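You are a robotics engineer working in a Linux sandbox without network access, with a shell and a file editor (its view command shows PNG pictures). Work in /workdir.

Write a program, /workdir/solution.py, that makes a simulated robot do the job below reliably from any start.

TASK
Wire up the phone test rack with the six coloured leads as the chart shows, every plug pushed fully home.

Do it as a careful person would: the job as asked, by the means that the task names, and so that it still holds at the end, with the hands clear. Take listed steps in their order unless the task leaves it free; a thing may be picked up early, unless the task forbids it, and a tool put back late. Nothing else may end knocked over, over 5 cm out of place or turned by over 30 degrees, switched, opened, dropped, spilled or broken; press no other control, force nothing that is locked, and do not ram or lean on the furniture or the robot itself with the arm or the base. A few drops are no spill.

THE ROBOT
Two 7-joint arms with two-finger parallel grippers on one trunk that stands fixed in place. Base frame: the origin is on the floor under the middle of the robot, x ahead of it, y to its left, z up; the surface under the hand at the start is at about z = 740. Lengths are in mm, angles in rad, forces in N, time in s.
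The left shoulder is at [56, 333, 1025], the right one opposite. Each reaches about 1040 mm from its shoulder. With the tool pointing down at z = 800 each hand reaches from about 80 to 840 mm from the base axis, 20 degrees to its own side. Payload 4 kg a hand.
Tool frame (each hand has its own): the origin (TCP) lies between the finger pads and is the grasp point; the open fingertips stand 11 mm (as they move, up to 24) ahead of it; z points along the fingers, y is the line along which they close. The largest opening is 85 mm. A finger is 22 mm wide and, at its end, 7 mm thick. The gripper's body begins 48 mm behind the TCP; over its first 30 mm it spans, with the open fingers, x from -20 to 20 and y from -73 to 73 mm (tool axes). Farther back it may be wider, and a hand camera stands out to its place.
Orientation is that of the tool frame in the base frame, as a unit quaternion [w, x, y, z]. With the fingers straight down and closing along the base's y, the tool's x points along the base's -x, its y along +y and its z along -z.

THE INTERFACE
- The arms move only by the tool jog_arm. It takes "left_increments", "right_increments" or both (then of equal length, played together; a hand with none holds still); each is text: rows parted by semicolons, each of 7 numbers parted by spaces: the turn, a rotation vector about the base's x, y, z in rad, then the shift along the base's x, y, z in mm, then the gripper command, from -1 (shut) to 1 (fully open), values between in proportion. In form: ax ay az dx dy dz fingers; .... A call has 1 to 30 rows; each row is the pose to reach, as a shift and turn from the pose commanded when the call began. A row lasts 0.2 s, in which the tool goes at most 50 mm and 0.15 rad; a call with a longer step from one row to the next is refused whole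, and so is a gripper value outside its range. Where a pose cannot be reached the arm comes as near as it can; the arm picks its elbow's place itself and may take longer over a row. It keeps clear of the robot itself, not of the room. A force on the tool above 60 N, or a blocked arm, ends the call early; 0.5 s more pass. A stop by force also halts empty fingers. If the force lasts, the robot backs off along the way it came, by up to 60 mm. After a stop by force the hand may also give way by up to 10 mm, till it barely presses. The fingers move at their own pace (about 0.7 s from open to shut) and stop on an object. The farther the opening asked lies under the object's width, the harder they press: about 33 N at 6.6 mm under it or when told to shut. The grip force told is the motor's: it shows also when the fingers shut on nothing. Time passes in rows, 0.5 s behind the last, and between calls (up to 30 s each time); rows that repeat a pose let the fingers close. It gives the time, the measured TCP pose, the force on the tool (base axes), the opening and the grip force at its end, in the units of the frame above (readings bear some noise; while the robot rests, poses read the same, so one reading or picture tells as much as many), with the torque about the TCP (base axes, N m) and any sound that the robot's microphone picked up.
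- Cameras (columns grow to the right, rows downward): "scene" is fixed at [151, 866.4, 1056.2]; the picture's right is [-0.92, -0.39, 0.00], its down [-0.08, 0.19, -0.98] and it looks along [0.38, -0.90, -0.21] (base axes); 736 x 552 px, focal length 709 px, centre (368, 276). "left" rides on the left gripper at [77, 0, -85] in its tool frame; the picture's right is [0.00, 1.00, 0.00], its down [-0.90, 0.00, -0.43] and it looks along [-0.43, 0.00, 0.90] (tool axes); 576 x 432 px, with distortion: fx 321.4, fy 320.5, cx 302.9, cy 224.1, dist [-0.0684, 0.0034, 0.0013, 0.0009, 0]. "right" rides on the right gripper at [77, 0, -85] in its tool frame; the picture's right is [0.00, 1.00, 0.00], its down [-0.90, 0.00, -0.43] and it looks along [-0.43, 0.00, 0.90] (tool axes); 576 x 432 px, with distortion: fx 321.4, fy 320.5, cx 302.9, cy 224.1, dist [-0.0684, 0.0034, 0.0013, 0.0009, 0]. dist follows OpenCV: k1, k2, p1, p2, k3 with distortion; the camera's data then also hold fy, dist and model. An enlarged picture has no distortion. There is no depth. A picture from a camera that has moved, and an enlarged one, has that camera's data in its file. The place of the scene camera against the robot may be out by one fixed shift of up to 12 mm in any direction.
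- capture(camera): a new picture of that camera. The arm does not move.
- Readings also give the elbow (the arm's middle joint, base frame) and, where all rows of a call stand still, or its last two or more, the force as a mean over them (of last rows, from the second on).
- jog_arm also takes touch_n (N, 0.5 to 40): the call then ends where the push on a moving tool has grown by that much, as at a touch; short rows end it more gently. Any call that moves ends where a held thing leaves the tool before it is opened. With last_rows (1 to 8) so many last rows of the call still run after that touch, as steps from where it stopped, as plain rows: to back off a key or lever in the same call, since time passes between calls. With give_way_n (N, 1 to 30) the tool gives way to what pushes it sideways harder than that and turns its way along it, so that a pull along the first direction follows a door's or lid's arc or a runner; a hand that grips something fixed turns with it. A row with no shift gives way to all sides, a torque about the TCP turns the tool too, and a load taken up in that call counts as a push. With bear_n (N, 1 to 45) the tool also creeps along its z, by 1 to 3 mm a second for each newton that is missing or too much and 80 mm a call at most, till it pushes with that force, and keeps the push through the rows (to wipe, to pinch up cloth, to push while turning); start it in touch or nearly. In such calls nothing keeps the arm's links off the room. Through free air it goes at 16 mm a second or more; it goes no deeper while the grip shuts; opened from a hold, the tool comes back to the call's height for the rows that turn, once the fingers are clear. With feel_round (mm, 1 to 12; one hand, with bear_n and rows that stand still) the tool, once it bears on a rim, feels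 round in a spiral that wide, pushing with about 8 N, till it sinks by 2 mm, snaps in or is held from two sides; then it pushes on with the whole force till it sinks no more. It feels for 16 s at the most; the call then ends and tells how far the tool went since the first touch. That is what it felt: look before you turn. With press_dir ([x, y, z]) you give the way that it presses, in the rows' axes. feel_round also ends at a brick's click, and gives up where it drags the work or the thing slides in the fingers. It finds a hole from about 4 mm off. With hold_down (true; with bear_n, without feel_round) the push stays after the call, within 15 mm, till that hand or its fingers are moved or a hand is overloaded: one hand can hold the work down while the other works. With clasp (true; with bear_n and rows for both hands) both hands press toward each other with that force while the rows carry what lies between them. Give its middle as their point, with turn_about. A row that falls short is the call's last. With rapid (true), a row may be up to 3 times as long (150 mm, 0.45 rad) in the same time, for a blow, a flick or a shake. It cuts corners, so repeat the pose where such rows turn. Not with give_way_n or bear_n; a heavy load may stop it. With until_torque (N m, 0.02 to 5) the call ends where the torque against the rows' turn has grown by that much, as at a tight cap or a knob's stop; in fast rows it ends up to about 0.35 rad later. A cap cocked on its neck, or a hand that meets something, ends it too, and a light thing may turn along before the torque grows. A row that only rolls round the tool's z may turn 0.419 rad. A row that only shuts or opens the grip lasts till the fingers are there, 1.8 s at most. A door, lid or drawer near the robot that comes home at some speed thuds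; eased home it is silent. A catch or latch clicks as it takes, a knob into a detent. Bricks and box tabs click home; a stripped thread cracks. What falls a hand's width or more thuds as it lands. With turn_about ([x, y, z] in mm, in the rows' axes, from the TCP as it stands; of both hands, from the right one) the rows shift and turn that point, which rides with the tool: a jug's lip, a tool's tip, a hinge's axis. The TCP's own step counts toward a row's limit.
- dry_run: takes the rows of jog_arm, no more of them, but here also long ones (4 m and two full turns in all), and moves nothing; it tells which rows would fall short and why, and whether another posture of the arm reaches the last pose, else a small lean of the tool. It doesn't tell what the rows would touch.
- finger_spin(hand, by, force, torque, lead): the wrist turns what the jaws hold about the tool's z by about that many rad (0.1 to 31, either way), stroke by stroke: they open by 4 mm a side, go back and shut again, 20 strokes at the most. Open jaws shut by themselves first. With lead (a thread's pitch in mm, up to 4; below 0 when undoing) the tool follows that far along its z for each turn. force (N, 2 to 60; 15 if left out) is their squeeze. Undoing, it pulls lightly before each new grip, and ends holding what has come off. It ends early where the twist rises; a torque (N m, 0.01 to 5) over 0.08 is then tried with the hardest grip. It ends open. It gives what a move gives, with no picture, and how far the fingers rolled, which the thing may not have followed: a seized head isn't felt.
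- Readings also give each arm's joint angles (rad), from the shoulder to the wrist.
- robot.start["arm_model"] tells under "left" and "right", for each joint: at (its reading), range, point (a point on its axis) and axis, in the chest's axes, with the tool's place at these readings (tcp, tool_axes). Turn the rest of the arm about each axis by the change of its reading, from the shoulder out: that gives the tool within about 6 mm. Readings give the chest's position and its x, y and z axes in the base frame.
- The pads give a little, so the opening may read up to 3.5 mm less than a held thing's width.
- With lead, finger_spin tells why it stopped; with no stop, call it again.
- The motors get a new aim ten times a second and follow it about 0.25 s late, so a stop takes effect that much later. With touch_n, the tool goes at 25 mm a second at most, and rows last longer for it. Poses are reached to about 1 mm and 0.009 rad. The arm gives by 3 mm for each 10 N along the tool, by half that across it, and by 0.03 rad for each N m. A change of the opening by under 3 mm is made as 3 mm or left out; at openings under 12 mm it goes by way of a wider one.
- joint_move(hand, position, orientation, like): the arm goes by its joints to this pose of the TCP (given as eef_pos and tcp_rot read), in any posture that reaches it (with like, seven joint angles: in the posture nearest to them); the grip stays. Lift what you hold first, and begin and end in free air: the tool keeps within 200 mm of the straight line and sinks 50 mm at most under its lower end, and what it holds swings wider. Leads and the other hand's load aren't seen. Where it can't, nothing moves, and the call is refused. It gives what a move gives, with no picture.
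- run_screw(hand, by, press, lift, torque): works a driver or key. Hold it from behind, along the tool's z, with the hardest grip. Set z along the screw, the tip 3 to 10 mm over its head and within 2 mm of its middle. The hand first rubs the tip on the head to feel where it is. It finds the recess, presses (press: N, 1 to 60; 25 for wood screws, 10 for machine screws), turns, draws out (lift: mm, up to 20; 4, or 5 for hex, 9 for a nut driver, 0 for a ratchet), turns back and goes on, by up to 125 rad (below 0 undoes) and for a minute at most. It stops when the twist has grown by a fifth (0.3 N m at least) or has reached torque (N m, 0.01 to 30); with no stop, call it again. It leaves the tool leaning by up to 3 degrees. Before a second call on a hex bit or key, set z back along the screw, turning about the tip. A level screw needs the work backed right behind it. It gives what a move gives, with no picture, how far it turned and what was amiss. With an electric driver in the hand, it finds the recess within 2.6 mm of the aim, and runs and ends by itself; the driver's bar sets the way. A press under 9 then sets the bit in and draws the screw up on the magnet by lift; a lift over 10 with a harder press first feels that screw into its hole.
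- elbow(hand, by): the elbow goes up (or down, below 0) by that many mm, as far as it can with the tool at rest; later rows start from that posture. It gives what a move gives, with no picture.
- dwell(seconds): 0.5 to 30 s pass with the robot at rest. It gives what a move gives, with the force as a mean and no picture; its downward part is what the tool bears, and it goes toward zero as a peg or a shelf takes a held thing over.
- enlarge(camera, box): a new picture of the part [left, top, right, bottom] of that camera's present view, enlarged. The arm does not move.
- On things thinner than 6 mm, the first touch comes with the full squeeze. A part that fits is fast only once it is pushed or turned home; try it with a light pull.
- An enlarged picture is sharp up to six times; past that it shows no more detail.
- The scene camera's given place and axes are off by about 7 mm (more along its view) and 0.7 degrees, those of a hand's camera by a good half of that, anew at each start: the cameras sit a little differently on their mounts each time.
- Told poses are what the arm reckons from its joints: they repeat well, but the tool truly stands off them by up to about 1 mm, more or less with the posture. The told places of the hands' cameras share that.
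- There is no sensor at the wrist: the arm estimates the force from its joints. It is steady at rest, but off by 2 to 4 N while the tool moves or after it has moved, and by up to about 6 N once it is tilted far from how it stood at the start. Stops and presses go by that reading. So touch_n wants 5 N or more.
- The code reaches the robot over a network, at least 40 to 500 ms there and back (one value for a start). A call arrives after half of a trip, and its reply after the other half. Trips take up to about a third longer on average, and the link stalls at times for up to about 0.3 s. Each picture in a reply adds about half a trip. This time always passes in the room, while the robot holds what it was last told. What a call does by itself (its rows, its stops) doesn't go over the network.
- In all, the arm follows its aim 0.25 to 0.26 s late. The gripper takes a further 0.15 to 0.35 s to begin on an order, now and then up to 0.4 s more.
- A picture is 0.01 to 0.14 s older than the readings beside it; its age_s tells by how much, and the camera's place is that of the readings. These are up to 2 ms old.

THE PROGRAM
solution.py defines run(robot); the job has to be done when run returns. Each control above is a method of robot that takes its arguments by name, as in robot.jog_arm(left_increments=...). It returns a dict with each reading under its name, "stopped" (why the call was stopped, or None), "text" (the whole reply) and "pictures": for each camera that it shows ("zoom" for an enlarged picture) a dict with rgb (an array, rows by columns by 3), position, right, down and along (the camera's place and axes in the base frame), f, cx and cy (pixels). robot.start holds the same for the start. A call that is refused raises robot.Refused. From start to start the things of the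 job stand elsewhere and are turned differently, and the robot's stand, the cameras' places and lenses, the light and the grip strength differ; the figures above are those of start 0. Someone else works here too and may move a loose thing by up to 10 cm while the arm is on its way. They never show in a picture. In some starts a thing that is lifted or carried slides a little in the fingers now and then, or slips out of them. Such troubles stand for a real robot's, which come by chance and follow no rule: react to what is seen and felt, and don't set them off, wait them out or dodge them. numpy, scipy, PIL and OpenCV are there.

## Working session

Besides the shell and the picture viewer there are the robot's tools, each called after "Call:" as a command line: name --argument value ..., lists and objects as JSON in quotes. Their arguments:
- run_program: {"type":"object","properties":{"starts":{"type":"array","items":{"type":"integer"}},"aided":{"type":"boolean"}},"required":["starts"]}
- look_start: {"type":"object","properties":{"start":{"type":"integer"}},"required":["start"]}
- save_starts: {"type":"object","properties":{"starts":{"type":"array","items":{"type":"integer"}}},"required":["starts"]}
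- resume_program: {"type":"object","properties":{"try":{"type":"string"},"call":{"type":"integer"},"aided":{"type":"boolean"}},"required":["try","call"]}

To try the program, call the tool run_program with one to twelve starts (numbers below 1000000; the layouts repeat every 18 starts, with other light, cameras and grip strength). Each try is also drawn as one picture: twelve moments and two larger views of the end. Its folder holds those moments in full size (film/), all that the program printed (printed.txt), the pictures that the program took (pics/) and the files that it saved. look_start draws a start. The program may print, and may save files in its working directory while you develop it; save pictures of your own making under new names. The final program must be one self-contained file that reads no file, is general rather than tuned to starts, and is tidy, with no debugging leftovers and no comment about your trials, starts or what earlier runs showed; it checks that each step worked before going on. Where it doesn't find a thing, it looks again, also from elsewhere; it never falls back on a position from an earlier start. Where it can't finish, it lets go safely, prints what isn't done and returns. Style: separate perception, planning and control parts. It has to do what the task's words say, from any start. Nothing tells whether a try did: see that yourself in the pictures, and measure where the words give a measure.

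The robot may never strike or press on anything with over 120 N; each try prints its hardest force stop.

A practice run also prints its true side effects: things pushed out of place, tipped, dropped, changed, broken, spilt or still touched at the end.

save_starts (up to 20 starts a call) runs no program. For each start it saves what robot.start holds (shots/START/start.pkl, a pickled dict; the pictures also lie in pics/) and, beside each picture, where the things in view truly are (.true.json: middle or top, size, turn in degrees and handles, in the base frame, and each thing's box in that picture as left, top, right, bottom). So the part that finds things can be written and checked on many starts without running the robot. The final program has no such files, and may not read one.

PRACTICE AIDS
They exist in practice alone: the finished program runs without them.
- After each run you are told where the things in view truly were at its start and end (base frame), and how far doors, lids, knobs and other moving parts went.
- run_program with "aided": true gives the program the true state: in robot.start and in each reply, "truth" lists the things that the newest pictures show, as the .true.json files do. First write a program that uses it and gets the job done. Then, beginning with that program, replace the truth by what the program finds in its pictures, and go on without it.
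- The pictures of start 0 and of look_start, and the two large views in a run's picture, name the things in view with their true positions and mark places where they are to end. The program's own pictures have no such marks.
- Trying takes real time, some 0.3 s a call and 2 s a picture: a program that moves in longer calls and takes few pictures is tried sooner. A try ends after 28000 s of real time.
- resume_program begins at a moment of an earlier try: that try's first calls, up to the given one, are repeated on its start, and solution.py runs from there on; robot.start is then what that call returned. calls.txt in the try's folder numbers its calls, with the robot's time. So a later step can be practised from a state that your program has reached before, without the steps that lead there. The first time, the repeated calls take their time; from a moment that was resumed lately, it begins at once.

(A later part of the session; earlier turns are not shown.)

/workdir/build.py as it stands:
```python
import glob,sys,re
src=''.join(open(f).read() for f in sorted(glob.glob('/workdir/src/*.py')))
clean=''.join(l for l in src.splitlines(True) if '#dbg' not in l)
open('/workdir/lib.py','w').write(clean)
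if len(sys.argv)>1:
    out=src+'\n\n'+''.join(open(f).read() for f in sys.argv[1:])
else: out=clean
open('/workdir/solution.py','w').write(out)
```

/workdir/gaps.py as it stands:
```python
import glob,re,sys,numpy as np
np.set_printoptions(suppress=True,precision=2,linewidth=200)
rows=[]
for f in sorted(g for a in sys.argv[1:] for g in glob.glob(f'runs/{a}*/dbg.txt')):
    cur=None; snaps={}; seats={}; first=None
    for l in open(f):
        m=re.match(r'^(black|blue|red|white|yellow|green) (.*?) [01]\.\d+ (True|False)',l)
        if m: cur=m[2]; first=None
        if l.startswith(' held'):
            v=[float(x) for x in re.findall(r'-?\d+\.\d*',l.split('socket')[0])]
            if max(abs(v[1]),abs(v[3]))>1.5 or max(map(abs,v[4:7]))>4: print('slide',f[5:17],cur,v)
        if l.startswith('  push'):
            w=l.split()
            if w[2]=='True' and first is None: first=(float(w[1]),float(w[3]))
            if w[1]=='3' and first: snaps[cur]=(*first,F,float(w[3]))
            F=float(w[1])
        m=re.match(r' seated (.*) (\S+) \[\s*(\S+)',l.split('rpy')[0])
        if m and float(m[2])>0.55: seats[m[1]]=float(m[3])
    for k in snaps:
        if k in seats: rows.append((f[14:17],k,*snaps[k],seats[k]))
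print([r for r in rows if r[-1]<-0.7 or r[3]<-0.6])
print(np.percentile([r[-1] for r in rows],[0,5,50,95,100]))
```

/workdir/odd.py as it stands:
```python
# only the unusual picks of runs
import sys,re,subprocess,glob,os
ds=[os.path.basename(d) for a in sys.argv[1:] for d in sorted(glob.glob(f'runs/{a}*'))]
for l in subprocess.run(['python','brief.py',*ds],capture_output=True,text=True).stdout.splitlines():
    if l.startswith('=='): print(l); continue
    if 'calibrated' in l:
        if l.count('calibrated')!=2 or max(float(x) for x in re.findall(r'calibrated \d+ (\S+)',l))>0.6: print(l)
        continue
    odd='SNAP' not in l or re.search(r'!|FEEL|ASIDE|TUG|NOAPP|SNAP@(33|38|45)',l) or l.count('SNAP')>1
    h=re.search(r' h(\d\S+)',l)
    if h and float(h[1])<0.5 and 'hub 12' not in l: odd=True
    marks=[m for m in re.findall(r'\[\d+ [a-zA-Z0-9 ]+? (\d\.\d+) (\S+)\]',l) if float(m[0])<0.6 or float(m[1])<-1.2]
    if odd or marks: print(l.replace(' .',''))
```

Call:
run_program --starts '[159,164,166,168,169,171]'

```text
start 159: the program ran to its end; ended at 713 s after 451 calls; force stops 0; side effects: none; picture: runs/025_start159/film.png
truly, at the start (base frame, mm): black lead middle [430.0, 238.0, 742.0]; black barrel plug middle [539.0, 242.0, 745.0], turned -102.0 degrees; black barrel plug middle [528.0, 191.0, 745.0], turned -102.0 degrees; blue lead middle [339.0, 7.0, 742.0]; blue slim plug middle [443.0, 35.0, 744.0], turned -89.0 degrees; blue wide plug middle [445.0, -17.0, 744.0], turned -89.0 degrees; red lead middle [450.0, -4.0, 743.0]; red slim plug middle [525.0, 71.0, 744.0], turned -105.0 degrees; red wide plug middle [512.0, 21.0, 744.0], turned -105.0 degrees; white lead middle [387.0, -121.0, 742.0]; white wide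 plug middle [495.0, -105.0, 744.0], turned -95.0 degrees; white slim plug middle [489.0, -157.0, 744.0], turned -95.0 degrees; yellow lead middle [416.0, -227.0, 743.0]; yellow wide plug middle [530.0, -208.0, 744.0], turned -92.0 degrees; yellow slim plug middle [510.0, -260.0, 744.0], turned -85.0 degrees; green lead middle [336.0, -276.0, 742.0]
truly, at the end (base frame, mm): black lead middle [483.0, 154.0, 763.0]; black barrel plug middle [562.0, 282.0, 785.0], turned -89.0 degrees; black barrel plug middle [562.0, 26.0, 785.0], turned -90.0 degrees; blue lead middle [473.0, 86.0, 763.0]; blue slim plug middle [561.0, 192.0, 785.0], turned -90.0 degrees; blue wide plug middle [562.0, -20.0, 785.0], turned -90.0 degrees; red lead middle [483.0, -15.0, 764.0]; red slim plug middle [561.0, 102.0, 785.0], turned -90.0 degrees; red wide plug middle [562.0, -64.0, 785.0], turned -90.0 degrees; white lead middle [459.0, -139.0, 764.0]; white wide plug middle [562.0, -110.0, 785.0], turned -90.0 degrees; white slim plug middle [561.0, -171.0, 785.0], turned -90.0 degrees; yellow lead middle [463.0, -273.0, 766.0]; yellow wide plug middle [562.0, -217.0, 785.0], turned -90.0 degrees; yellow slim plug middle [561.0, -280.0, 785.0], turned -90.0 degrees; green lead middle [460.0, -357.0, 765.0]
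All twelve plugs are home.

start 164: the program ran to its end; ended at 744 s after 502 calls; force stops 0; side effects: none; picture: runs/025_start164/film.png
truly, at the start (base frame, mm): black lead middle [290.0, 273.0, 742.0]; black barrel plug middle [382.0, 332.0, 745.0], turned -71.0 degrees; black barrel plug middle [399.0, 282.0, 745.0], turned -71.0 degrees; blue lead middle [336.0, 200.0, 742.0]; blue slim plug middle [439.0, 229.0, 744.0], turned -89.0 degrees; blue wide plug middle [442.0, 177.0, 744.0], turned -89.0 degrees; red lead middle [325.0, 66.0, 742.0]; red slim plug middle [432.0, 75.0, 744.0], turned -99.0 degrees; red wide plug middle [425.0, 23.0, 744.0], turned -99.0 degrees; white lead middle [282.0, -47.0, 742.0]; white wide plug middle [390.0, -28.0, 744.0], turned -83.0 degrees; white slim plug middle [383.0, -67.0, 744.0], turned -87.0 degrees; yellow lead middle [300.0, -121.0, 742.0]; yellow wide plug middle [408.0, -131.0, 744.0], turned -110.0 degrees; yellow slim plug middle [390.0, -181.0, 744.0], turned -109.0 degrees; green lead middle [274.0, -207.0, 742.0]
truly, at the end (base frame, mm): black lead middle [382.0, 196.0, 770.0]; black barrel plug middle [462.0, 332.0, 785.0], turned -89.0 degrees; black barrel plug middle [462.0, 76.0, 785.0], turned -90.0 degrees; blue lead middle [378.0, 147.0, 766.0]; blue slim plug middle [461.0, 242.0, 785.0], turned -90.0 degrees; blue wide plug middle [462.0, 30.0, 785.0], turned -90.0 degrees; red lead middle [366.0, 67.0, 762.0]; red slim plug middle [461.0, 152.0, 785.0], turned -90.0 degrees; red wide plug middle [462.0, -15.0, 785.0], turned -90.0 degrees; white lead middle [359.0, -92.0, 765.0]; white wide plug middle [462.0, -60.0, 785.0], turned -90.0 degrees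; white slim plug middle [461.0, -121.0, 785.0], turned -90.0 degrees; yellow lead middle [359.0, -197.0, 764.0]; yellow wide plug middle [462.0, -167.0, 785.0], turned -90.0 degrees; yellow slim plug middle [461.0, -230.0, 785.0], turned -90.0 degrees; green lead middle [359.0, -316.0, 764.0]
All twelve plugs are home.

start 166: the program ran to its end; ended at 720 s after 453 calls; force stops 0; side effects: none; picture: runs/025_start166/film.png
truly, at the start (base frame, mm): black lead middle [418.0, 217.0, 742.0]; black barrel plug middle [522.0, 249.0, 745.0], turned -86.0 degrees; black barrel plug middle [526.0, 197.0, 745.0], turned -86.0 degrees; blue lead middle [372.0, 154.0, 742.0]; blue slim plug middle [480.0, 161.0, 744.0], turned -101.0 degrees; blue wide plug middle [471.0, 109.0, 744.0], turned -101.0 degrees; red lead middle [401.0, -73.0, 742.0]; red slim plug middle [488.0, -15.0, 744.0], turned -65.0 degrees; red wide plug middle [510.0, -55.0, 744.0], turned -69.0 degrees; white lead middle [438.0, -168.0, 742.0]; white wide plug middle [538.0, -129.0, 744.0], turned -80.0 degrees; white slim plug middle [547.0, -179.0, 744.0], turned -84.0 degrees; yellow lead middle [439.0, -289.0, 742.0]; yellow wide plug middle [541.0, -251.0, 744.0], turned -83.0 degrees; yellow slim plug middle [546.0, -303.0, 744.0], turned -83.0 degrees; green lead middle [375.0, -429.0, 742.0]
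truly, at the end (base frame, mm): black lead middle [482.0, 154.0, 767.0]; black barrel plug middle [562.0, 282.0, 785.0], turned -89.0 degrees; black barrel plug middle [562.0, 26.0, 785.0], turned -90.0 degrees; blue lead middle [473.0, 87.0, 763.0]; blue slim plug middle [561.0, 192.0, 785.0], turned -90.0 degrees; blue wide plug middle [562.0, -20.0, 785.0], turned -90.0 degrees; red lead middle [465.0, 19.0, 764.0]; red slim plug middle [561.0, 102.0, 785.0], turned -90.0 degrees; red wide plug middle [562.0, -65.0, 785.0], turned -90.0 degrees; white lead middle [459.0, -139.0, 764.0]; white wide plug middle [562.0, -110.0, 785.0], turned -90.0 degrees; white slim plug middle [561.0, -171.0, 785.0], turned -90.0 degrees; yellow lead middle [459.0, -247.0, 764.0]; yellow wide plug middle [562.0, -217.0, 785.0], turned -90.0 degrees; yellow slim plug middle [561.0, -280.0, 785.0], turned -90.0 degrees; green lead middle [459.0, -369.0, 764.0]
All twelve plugs are home.

start 168: the program ran to its end; ended at 639 s after 437 calls; force stops 0; side effects: none; picture: runs/025_start168/film.png
truly, at the start (base frame, mm): black lead middle [429.0, 329.0, 742.0]; black barrel plug middle [534.0, 355.0, 745.0], turned -90.0 degrees; black barrel plug middle [535.0, 303.0, 745.0], turned -90.0 degrees; blue lead middle [380.0, 179.0, 742.0]; blue slim plug middle [486.0, 196.0, 744.0], turned -95.0 degrees; blue wide plug middle [483.0, 144.0, 744.0], turned -95.0 degrees; red lead middle [387.0, 70.0, 742.0]; red slim plug middle [492.0, 45.0, 744.0], turned -117.0 degrees; red wide plug middle [469.0, -2.0, 744.0], turned -117.0 degrees; white lead middle [408.0, -71.0, 742.0]; white wide plug middle [517.0, -70.0, 744.0], turned -104.0 degrees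; white slim plug middle [504.0, -121.0, 744.0], turned -104.0 degrees; yellow lead middle [344.0, -184.0, 742.0]; yellow wide plug middle [443.0, -139.0, 744.0], turned -79.0 degrees; yellow slim plug middle [452.0, -191.0, 744.0], turned -79.0 degrees; green lead middle [415.0, -341.0, 742.0]
truly, at the end (base frame, mm): black lead middle [482.0, 195.0, 769.0]; black barrel plug middle [562.0, 331.0, 785.0], turned -88.0 degrees; black barrel plug middle [562.0, 76.0, 785.0], turned -90.0 degrees; blue lead middle [478.0, 143.0, 766.0]; blue slim plug middle [561.0, 242.0, 785.0], turned -90.0 degrees; blue wide plug middle [562.0, 30.0, 785.0], turned -91.0 degrees; red lead middle [466.0, 68.0, 762.0]; red slim plug middle [561.0, 152.0, 785.0], turned -90.0 degrees; red wide plug middle [562.0, -15.0, 785.0], turned -90.0 degrees; white lead middle [459.0, -89.0, 764.0]; white wide plug middle [562.0, -60.0, 785.0], turned -90.0 degrees; white slim plug middle [561.0, -121.0, 785.0], turned -90.0 degrees; yellow lead middle [459.0, -200.0, 764.0]; yellow wide plug middle [562.0, -167.0, 785.0], turned -90.0 degrees; yellow slim plug middle [561.0, -230.0, 785.0], turned -90.0 degrees; green lead middle [459.0, -317.0, 764.0]
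All twelve plugs are home.

start 169: the program ran to its end; ended at 934 s after 502 calls; force stops 0; side effects: none; picture: runs/025_start169/film.png
truly, at the start (base frame, mm): black lead middle [377.0, 314.0, 742.0]; black barrel plug middle [466.0, 378.0, 745.0], turned -68.0 degrees; black barrel plug middle [485.0, 330.0, 745.0], turned -68.0 degrees; blue lead middle [402.0, 224.0, 742.0]; blue slim plug middle [506.0, 200.0, 744.0], turned -117.0 degrees; blue wide plug middle [484.0, 153.0, 744.0], turned -117.0 degrees; red lead middle [365.0, 93.0, 742.0]; red slim plug middle [473.0, 94.0, 744.0], turned -103.0 degrees; red wide plug middle [462.0, 43.0, 744.0], turned -103.0 degrees; white lead middle [432.0, -8.0, 742.0]; white wide plug middle [529.0, 41.0, 744.0], turned -77.0 degrees; white slim plug middle [540.0, -10.0, 744.0], turned -77.0 degrees; yellow lead middle [336.0, -127.0, 742.0]; yellow wide plug middle [435.0, -81.0, 744.0], turned -79.0 degrees; yellow slim plug middle [444.0, -133.0, 744.0], turned -79.0 degrees; green lead middle [350.0, -325.0, 742.0]
truly, at the end (base frame, mm): black lead middle [481.0, 254.0, 769.0]; black barrel plug middle [562.0, 382.0, 785.0], turned -89.0 degrees; black barrel plug middle [562.0, 126.0, 786.0], turned -91.0 degrees; blue lead middle [473.0, 187.0, 762.0]; blue slim plug middle [561.0, 292.0, 785.0], turned -89.0 degrees; blue wide plug middle [562.0, 80.0, 785.0], turned -90.0 degrees; red lead middle [465.0, 119.0, 763.0]; red slim plug middle [561.0, 202.0, 785.0], turned -90.0 degrees; red wide plug middle [562.0, 35.0, 785.0], turned -90.0 degrees; white lead middle [459.0, -42.0, 764.0]; white wide plug middle [562.0, -10.0, 785.0], turned -90.0 degrees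; white slim plug middle [561.0, -71.0, 785.0], turned -90.0 degrees; yellow lead middle [459.0, -150.0, 764.0]; yellow wide plug middle [562.0, -117.0, 785.0], turned -90.0 degrees; yellow slim plug middle [561.0, -180.0, 785.0], turned -90.0 degrees; green lead middle [459.0, -268.0, 764.0]
All twelve plugs are home.

start 171: the program ran to its end; ended at 880 s after 576 calls; force stops 0; side effects: none; picture: runs/025_start171/film.png
truly, at the start (base frame, mm): black lead middle [331.0, 181.0, 739.0]; black barrel plug middle [437.0, 219.0, 745.0], turned -74.0 degrees; black barrel plug middle [433.0, 179.0, 745.0], turned -77.0 degrees; blue lead middle [439.0, 90.0, 742.0]; blue slim plug middle [550.0, 103.0, 744.0], turned -92.0 degrees; blue wide plug middle [537.0, 53.0, 744.0], turned -99.0 degrees; red lead middle [464.0, -12.0, 743.0]; red slim plug middle [569.0, 15.0, 744.0], turned -82.0 degrees; red wide plug middle [568.0, -28.0, 744.0], turned -87.0 degrees; white lead middle [454.0, -66.0, 743.0]; white wide plug middle [561.0, -80.0, 744.0], turned -108.0 degrees; white slim plug middle [543.0, -129.0, 744.0], turned -111.0 degrees; yellow lead middle [380.0, -271.0, 742.0]; yellow wide plug middle [468.0, -207.0, 744.0], turned -68.0 degrees; yellow slim plug middle [486.0, -256.0, 744.0], turned -68.0 degrees; green lead middle [466.0, -351.0, 742.0]
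truly, at the end (base frame, mm): black lead middle [532.0, 151.0, 769.0]; black barrel plug middle [612.0, 282.0, 785.0], turned -90.0 degrees; black barrel plug middle [612.0, 26.0, 785.0], turned -90.0 degrees; blue lead middle [523.0, 87.0, 763.0]; blue slim plug middle [611.0, 192.0, 785.0], turned -90.0 degrees; blue wide plug middle [612.0, -20.0, 785.0], turned -90.0 degrees; red lead middle [516.0, 10.0, 763.0]; red slim plug middle [611.0, 102.0, 785.0], turned -90.0 degrees; red wide plug middle [612.0, -65.0, 785.0], turned -90.0 degrees; white lead middle [521.0, -103.0, 767.0]; white wide plug middle [612.0, -110.0, 785.0], turned -90.0 degrees; white slim plug middle [611.0, -171.0, 785.0], turned -90.0 degrees; yellow lead middle [509.0, -246.0, 764.0]; yellow wide plug middle [612.0, -217.0, 785.0], turned -90.0 degrees; yellow slim plug middle [611.0, -280.0, 785.0], turned -90.0 degrees; green lead middle [509.0, -369.0, 764.0]
All twelve plugs are home.
```

```bash
cd /workdir && python odd.py 025 | grep -v "DROP [0-9.]* \(!thud None \)\?s[0-9]*\( s[0-9]*\)\?$"; python gaps.py 025
```

```text
== 025_start159
== 025_start164
green speaker 1.0 [-119.6 -284.6 -40.6] [ 0. -0.2 -36.3] 77.9 r | lean0.0 INDIRECT n5:1.0 t8.8/0.49 ASIDE [ -80. -277.7 -40.5] rpy [0. 0. 0.] s6
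blue hub 1 1.0 [-19.4 189.7 -40.4] [ 0. -0.5 -0.2] 592.0 l | lean0.0 INDIRECT n52:1.0 t16.1/-0.36 ASIDE [-59. 217.6 -40.4] rpy [0. 0. 0.] s53
blue hub 1 0.95 [-51.2 210.5 -40.4] [-0.1 -0.1 -8.5] 687.4 l | n60:1.0 t16.1/0.26 h0.95 e2.0 SNAP@25(-0.0) [65 hub 12 V 0.91 1.] [68 hub 3 0.58 -0.]
== 025_start166
black hub 12 V 1.0 [-23.2 116.2 -39.6] [ -0. -0.2 -50.1] 378.9 l | lean0.45 INDIRECT n29:0.96 t10.8/0.75 ASIDE [-59. 125.6 -39.5] rpy [0. 0. 0.] s30
green jig audio 1.0 [ -66.7 -275.4 -40.6] [-0.1 -0.2 15.3] 654.6 r | n50:1.0 t8.8/-0.1 h0.87 e3.9 SNAP@29(0.7) [58 hub 3 0.57 -0.6]
== 025_start168
== 025_start169
black hub 12 V 0.98 [-133.7 68.9 -39.6] [ 0. 0.5 -84.8] 849.4 l | off[-4, 0] n58:0.81 t10.8/0.28 h0.34 e3.1 SNAP@38(1.0) [71 speaker 1.0 1.]
== 025_start171
red hub 2 1.0 [-22.5 38.4 -40.5] [-0.6 0.1 49.3] 550.1 r |NOAPPROACH * TUG [-46. 11. -43.] 0.6 False [0. 0. 0.] t2.9/-0.41 ASIDE [-59. 8.3 -40.4] rpy [0. 0. 0.] s46
black hub 12 V 0.91 [-173.5 230.9 -39.6] [ -0.1 -0. -19. ] 664.8 l | off[20, 4] n56:0.83 t0.0/7.21 s57
black hub 12 V 0.94 [-176.4 214.1 -39.6] [ -0.1 -0. -76.4] 685.4 l | off[12, 8] * TUG [-193. 289. -43.] 0.0 False [0. 8. 0.] t2.9/0.38 ASIDE [-108. 295.8 -39.5] rpy [0. 0. 0.] s58
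black hub 12 V 1.0 [-102.7 274.8 -39.6] [ 0.2 0.1 -22.3] 756.7 l | off[4, 8] n62:0.99 t10.8/0.91 * DROP 0.3 !thud None s63 s64 s65
black hub 12 V 1.0 [-43.7 200.8 -39.6] [0.1 0.1 8.5] 825.0 l | lean0.38 n70:0.97 t10.8/0.63 h0.37 e4.3 SNAP@17(0.8) [75 hub 12 V 0.57 0.5]
slide 025_start168 hub 1 [0.97, 0.4, -0.1, -1.6, 0.2, 6.7, -0.1, 16.0]
slide 025_start169 hub 12 V [0.34, 2.1, 0.0, 0.7, 0.0, 1.8, 0.1, 10.8]
slide 025_start171 hub 2 [1.0, 1.8, -0.1, -0.9, -0.2, 7.1, 0.1, 16.0]
[('159', 'jig audio', 17.0, -1.5, 25.0, -0.0, 0.3), ('159', 'meter in', 21.0, -1.0, 25.0, 0.2, -0.2), ('164', 'blue phone', 12.0, -1.0, 25.0, 0.0, 0.3), ('166', 'hub 3', 12.0, -1.0, 25.0, 0.1, -0.6), ('166', 'hub 2', 17.0, -1.1, 21.0, 0.3, -0.0), ('166', 'jig USB', 12.0, -0.9, 21.0, 0.2, 0.2), ('168', 'supply', 21.0, 0.3, 21.0, 0.4, -0.8), ('168', 'blue phone', 17.0, -1.2, 25.0, 0.0, 0.0), ('169', 'jig USB', 17.0, -0.7, 21.0, 0.3, 0.6), ('169', 'red phone', 17.0, -0.7, 25.0, 0.2, 0.2)]
[-0.8  -0.34  0.2   0.75  1.  ]
```

```bash
cd /workdir && head -c 1500 runs/025_start169/calls.txt; echo; grep -h bear_n runs/025_start169/calls.txt | head -3; grep -l -i refus runs/*/printed.txt runs/*/calls.txt | head; grep -h "  push 3 " runs/02[2-5]*/dbg.txt | head -5
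```

```text
1 7.7 s joint_move
2 17.8 s joint_move
3 20.6 s jog_arm
4 25.2 s joint_move
5 35.4 s joint_move
6 37.9 s jog_arm
7 41.0 s jog_arm
8 42.7 s jog_arm
9 43.1 s enlarge
10 44.8 s jog_arm
11 45.2 s enlarge
12 47.3 s jog_arm
13 47.7 s enlarge
14 49.9 s jog_arm
15 50.3 s enlarge
16 53.3 s jog_arm
17 53.7 s enlarge
18 57.2 s jog_arm
19 57.5 s enlarge
20 62.9 s jog_arm
21 63.3 s enlarge
22 66.0 s jog_arm
23 68.5 s jog_arm
24 70.2 s jog_arm
25 70.6 s enlarge
26 72.3 s jog_arm
27 72.6 s enlarge
28 74.7 s jog_arm
29 75.1 s enlarge
30 77.2 s jog_arm
31 77.6 s enlarge
32 80.4 s jog_arm
33 80.8 s enlarge
34 83.5 s jog_arm
35 83.9 s enlarge
36 87.9 s jog_arm
37 88.2 s enlarge
38 91.3 s jog_arm
39 91.7 s enlarge
40 95.5 s jog_arm
41 97.3 s elbow
42 98.8 s jog_arm
43 99.2 s enlarge
44 101.5 s jog_arm
45 104.6 s jog_arm
46 105.9 s jog_arm
47 107.4 s jog_arm
48 109.2 s jog_arm
49 111.3 s jog_arm
50 113.8 s jog_arm
51 116.3 s jog_arm
52 117.6 s jog_arm
53 118.0 s enlarge
54 119.7 s jog_arm
55 121.0 s jog_arm
56 123.7 s jog_arm
57 125.3 s jog_arm
58 127.0 s jog_arm
59 128.7 s jog_arm
60 130.4 s jog_arm
61 132.1 s jog_arm
62 134.0 s jog_arm
63 135.6 s jog_arm
64 137.3 s jog_arm
65 139.6 s jog_arm
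66 140.0 s enlarge
67 142.6 s jog_arm
68 143.0 s enlarge
69 147.6 s jog_arm
70 149.5 s elbow
71 151.0 s jog_arm
72 151.4 s enlarge
73 153.7 s jog_arm
74 156.9 s jog_arm
75 158.2 s jog_arm
76 159.7 s jog_arm
77 161.6 s jog_arm
78 163.7 s jog_arm
79 164.9 s jog_arm
80 167.1 s jog_arm
81 169.1 s jog_arm
82 170
  push 3 True 1.6 [ 1.56 -0.11 -1.06] [ 0.02  0.49 -0.27] [-3.3 -1.3 -2.4]
  push 3 True 1.7 [ 1.65  0.04 -1.05] [ 0.1   0.22 -0.05] [-3.3 -1.4 -0.8]
  push 3 True 1.1 [ 1.11 -0.1  -0.29] [-0.2  -0.14 -0.24] [-3.   0.1 -1.6]
  push 3 True 1.0 [ 0.97 -0.1  -0.66] [ 0.13  0.15 -0.24] [-3.2  1.2 -0.3]
  push 3 True 0.9 [ 0.93  0.01 -0.42] [-0.02  0.23 -0.43] [-2.8 -1.4  1. ]
```

```bash
cd /workdir && python build.py && awk 'length>120{print FILENAME": "FNR": "length}' src/*.py; python -m pyflakes solution.py 2>&1 | head; python - <<'EOF'
import ast,re,collections
s=open('solution.py').read(); t=ast.parse(s)
names=[n.name for n in ast.walk(t) if isinstance(n,(ast.FunctionDef,ast.ClassDef))]+[x.id for n in t.body if isinstance(n,ast.Assign) for x in n.targets if isinstance(x,ast.Name)]+[n.attr for n in ast.walk(t) if isinstance(n,ast.Attribute) and isinstance(n.ctx,ast.Store)]
for n in sorted(set(names)):
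    c=len(re.findall(r'\b'+n+r'\b',s))
    if c<3: print(n,c,end='; ')
EOF
```

```text
src/b_model.py: 80: 123
src/b_model.py: 119: 121
src/d_rack.py: 106: 126
src/d_rack.py: 107: 121
src/d_rack.py: 111: 134
src/e_leads.py: 159: 121
src/e_leads.py: 173: 128
src/m_planning.py: 32: 124
src/m_planning.py: 108: 125
src/m_planning.py: 110: 124
src/m_planning.py: 120: 126
src/m_planning.py: 121: 124
src/m_planning.py: 130: 131
src/m_planning.py: 131: 126
src/m_planning.py: 158: 126
src/m_planning.py: 161: 127
src/m_planning.py: 176: 131
src/m_planning.py: 177: 124
src/m_planning.py: 187: 129
src/p_control.py: 19: 201
src/p_control.py: 112: 125
src/p_control.py: 129: 122
src/p_control.py: 230: 152
src/p_control.py: 273: 147
src/p_control.py: 301: 236
src/r_job.py: 95: 121
src/r_job.py: 102: 123
src/r_job.py: 114: 134
src/r_job.py: 115: 129
python3.13: No module named pyflakes
Approach 2; BENCH_FRONT 2; CALIBRATION_SPOTS 2; CHECK_GROUPS 2; CONTRASTS 2; GRIPPED 2; HOME_GAP 2; Hand 2; Job 2; KINDS 2; PARKING 2; PUSH_SAG 2; PUSH_STEPS 2; Rig 2; SEARCH_SPOTS 2; SEATED 2; SIDE_YIELD 2; SURVEY_SPOTS 2; Scan 2; WRIST_SETBACK 2; __call__ 1; __matmul__ 1; back_off 2; balanced 2; blocking_sockets 2; calibrate 2; choose 2; draw_out 2; find_edges 2; find_finger_corners 2; find_seated 2; fit_mount_and_rack 2; gripper_mask 2; insert 2; landing_points 2; lay_down 2; likely_poses 2; locate_rack 2; long_parts 2; look_closely 2; other_end 2; pick_up 2; plan_look_down 2; plan_rest 2; plan_tug 2; plug_in 2; plug_parts 2; plug_stencil 2; prepare 2; present 2; push_from_behind 2; rack_marks 2; run 2; search 2; set_posture 2; shaft_points 2; sight_fingertips 2; socket_fit 2; survey 2; tail_of 2; tuck_elbow 2; unit 2; wire 2; work_on 2; wrap 2; 
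```

```bash
cd /workdir && python - <<'EOF'
import glob,re,numpy as np
res=[]
for f in sorted(glob.glob('runs/02[0-5]*/dbg.txt')):
    seq=[]
    for l in open(f):
        m=re.match(r'\s+push (\d+) (\w+) (\S+) \[(.*?)\] \[(.*?)\]',l)
        if not m: continue
        v=np.array(m[5].split(),float)
        if m[1]=='3':
            if seq: res.append((np.linalg.norm(np.sum(seq[:-1],axis=0)) if len(seq)>1 else 0,max(np.linalg.norm(s) for s in seq),len(seq),f))
            seq=[]
        else: seq.append(v)
res.sort(reverse=True)
for r in res[:8]: print(np.round(np.radians(r[:2]),3),r[2:])
print(len(res))
EOF
```

```text
[0.052 0.017] (8, 'runs/020_start121/dbg.txt')
[0.051 0.015] (8, 'runs/024_start159/dbg.txt')
[0.049 0.017] (8, 'runs/024_start155/dbg.txt')
[0.044 0.016] (6, 'runs/021_start127/dbg.txt')
[0.044 0.012] (6, 'runs/021_start124/dbg.txt')
[0.043 0.015] (5, 'runs/022_start140/dbg.txt')
[0.042 0.015] (5, 'runs/024_start155/dbg.txt')
[0.041 0.015] (5, 'runs/024_start152/dbg.txt')
480
```

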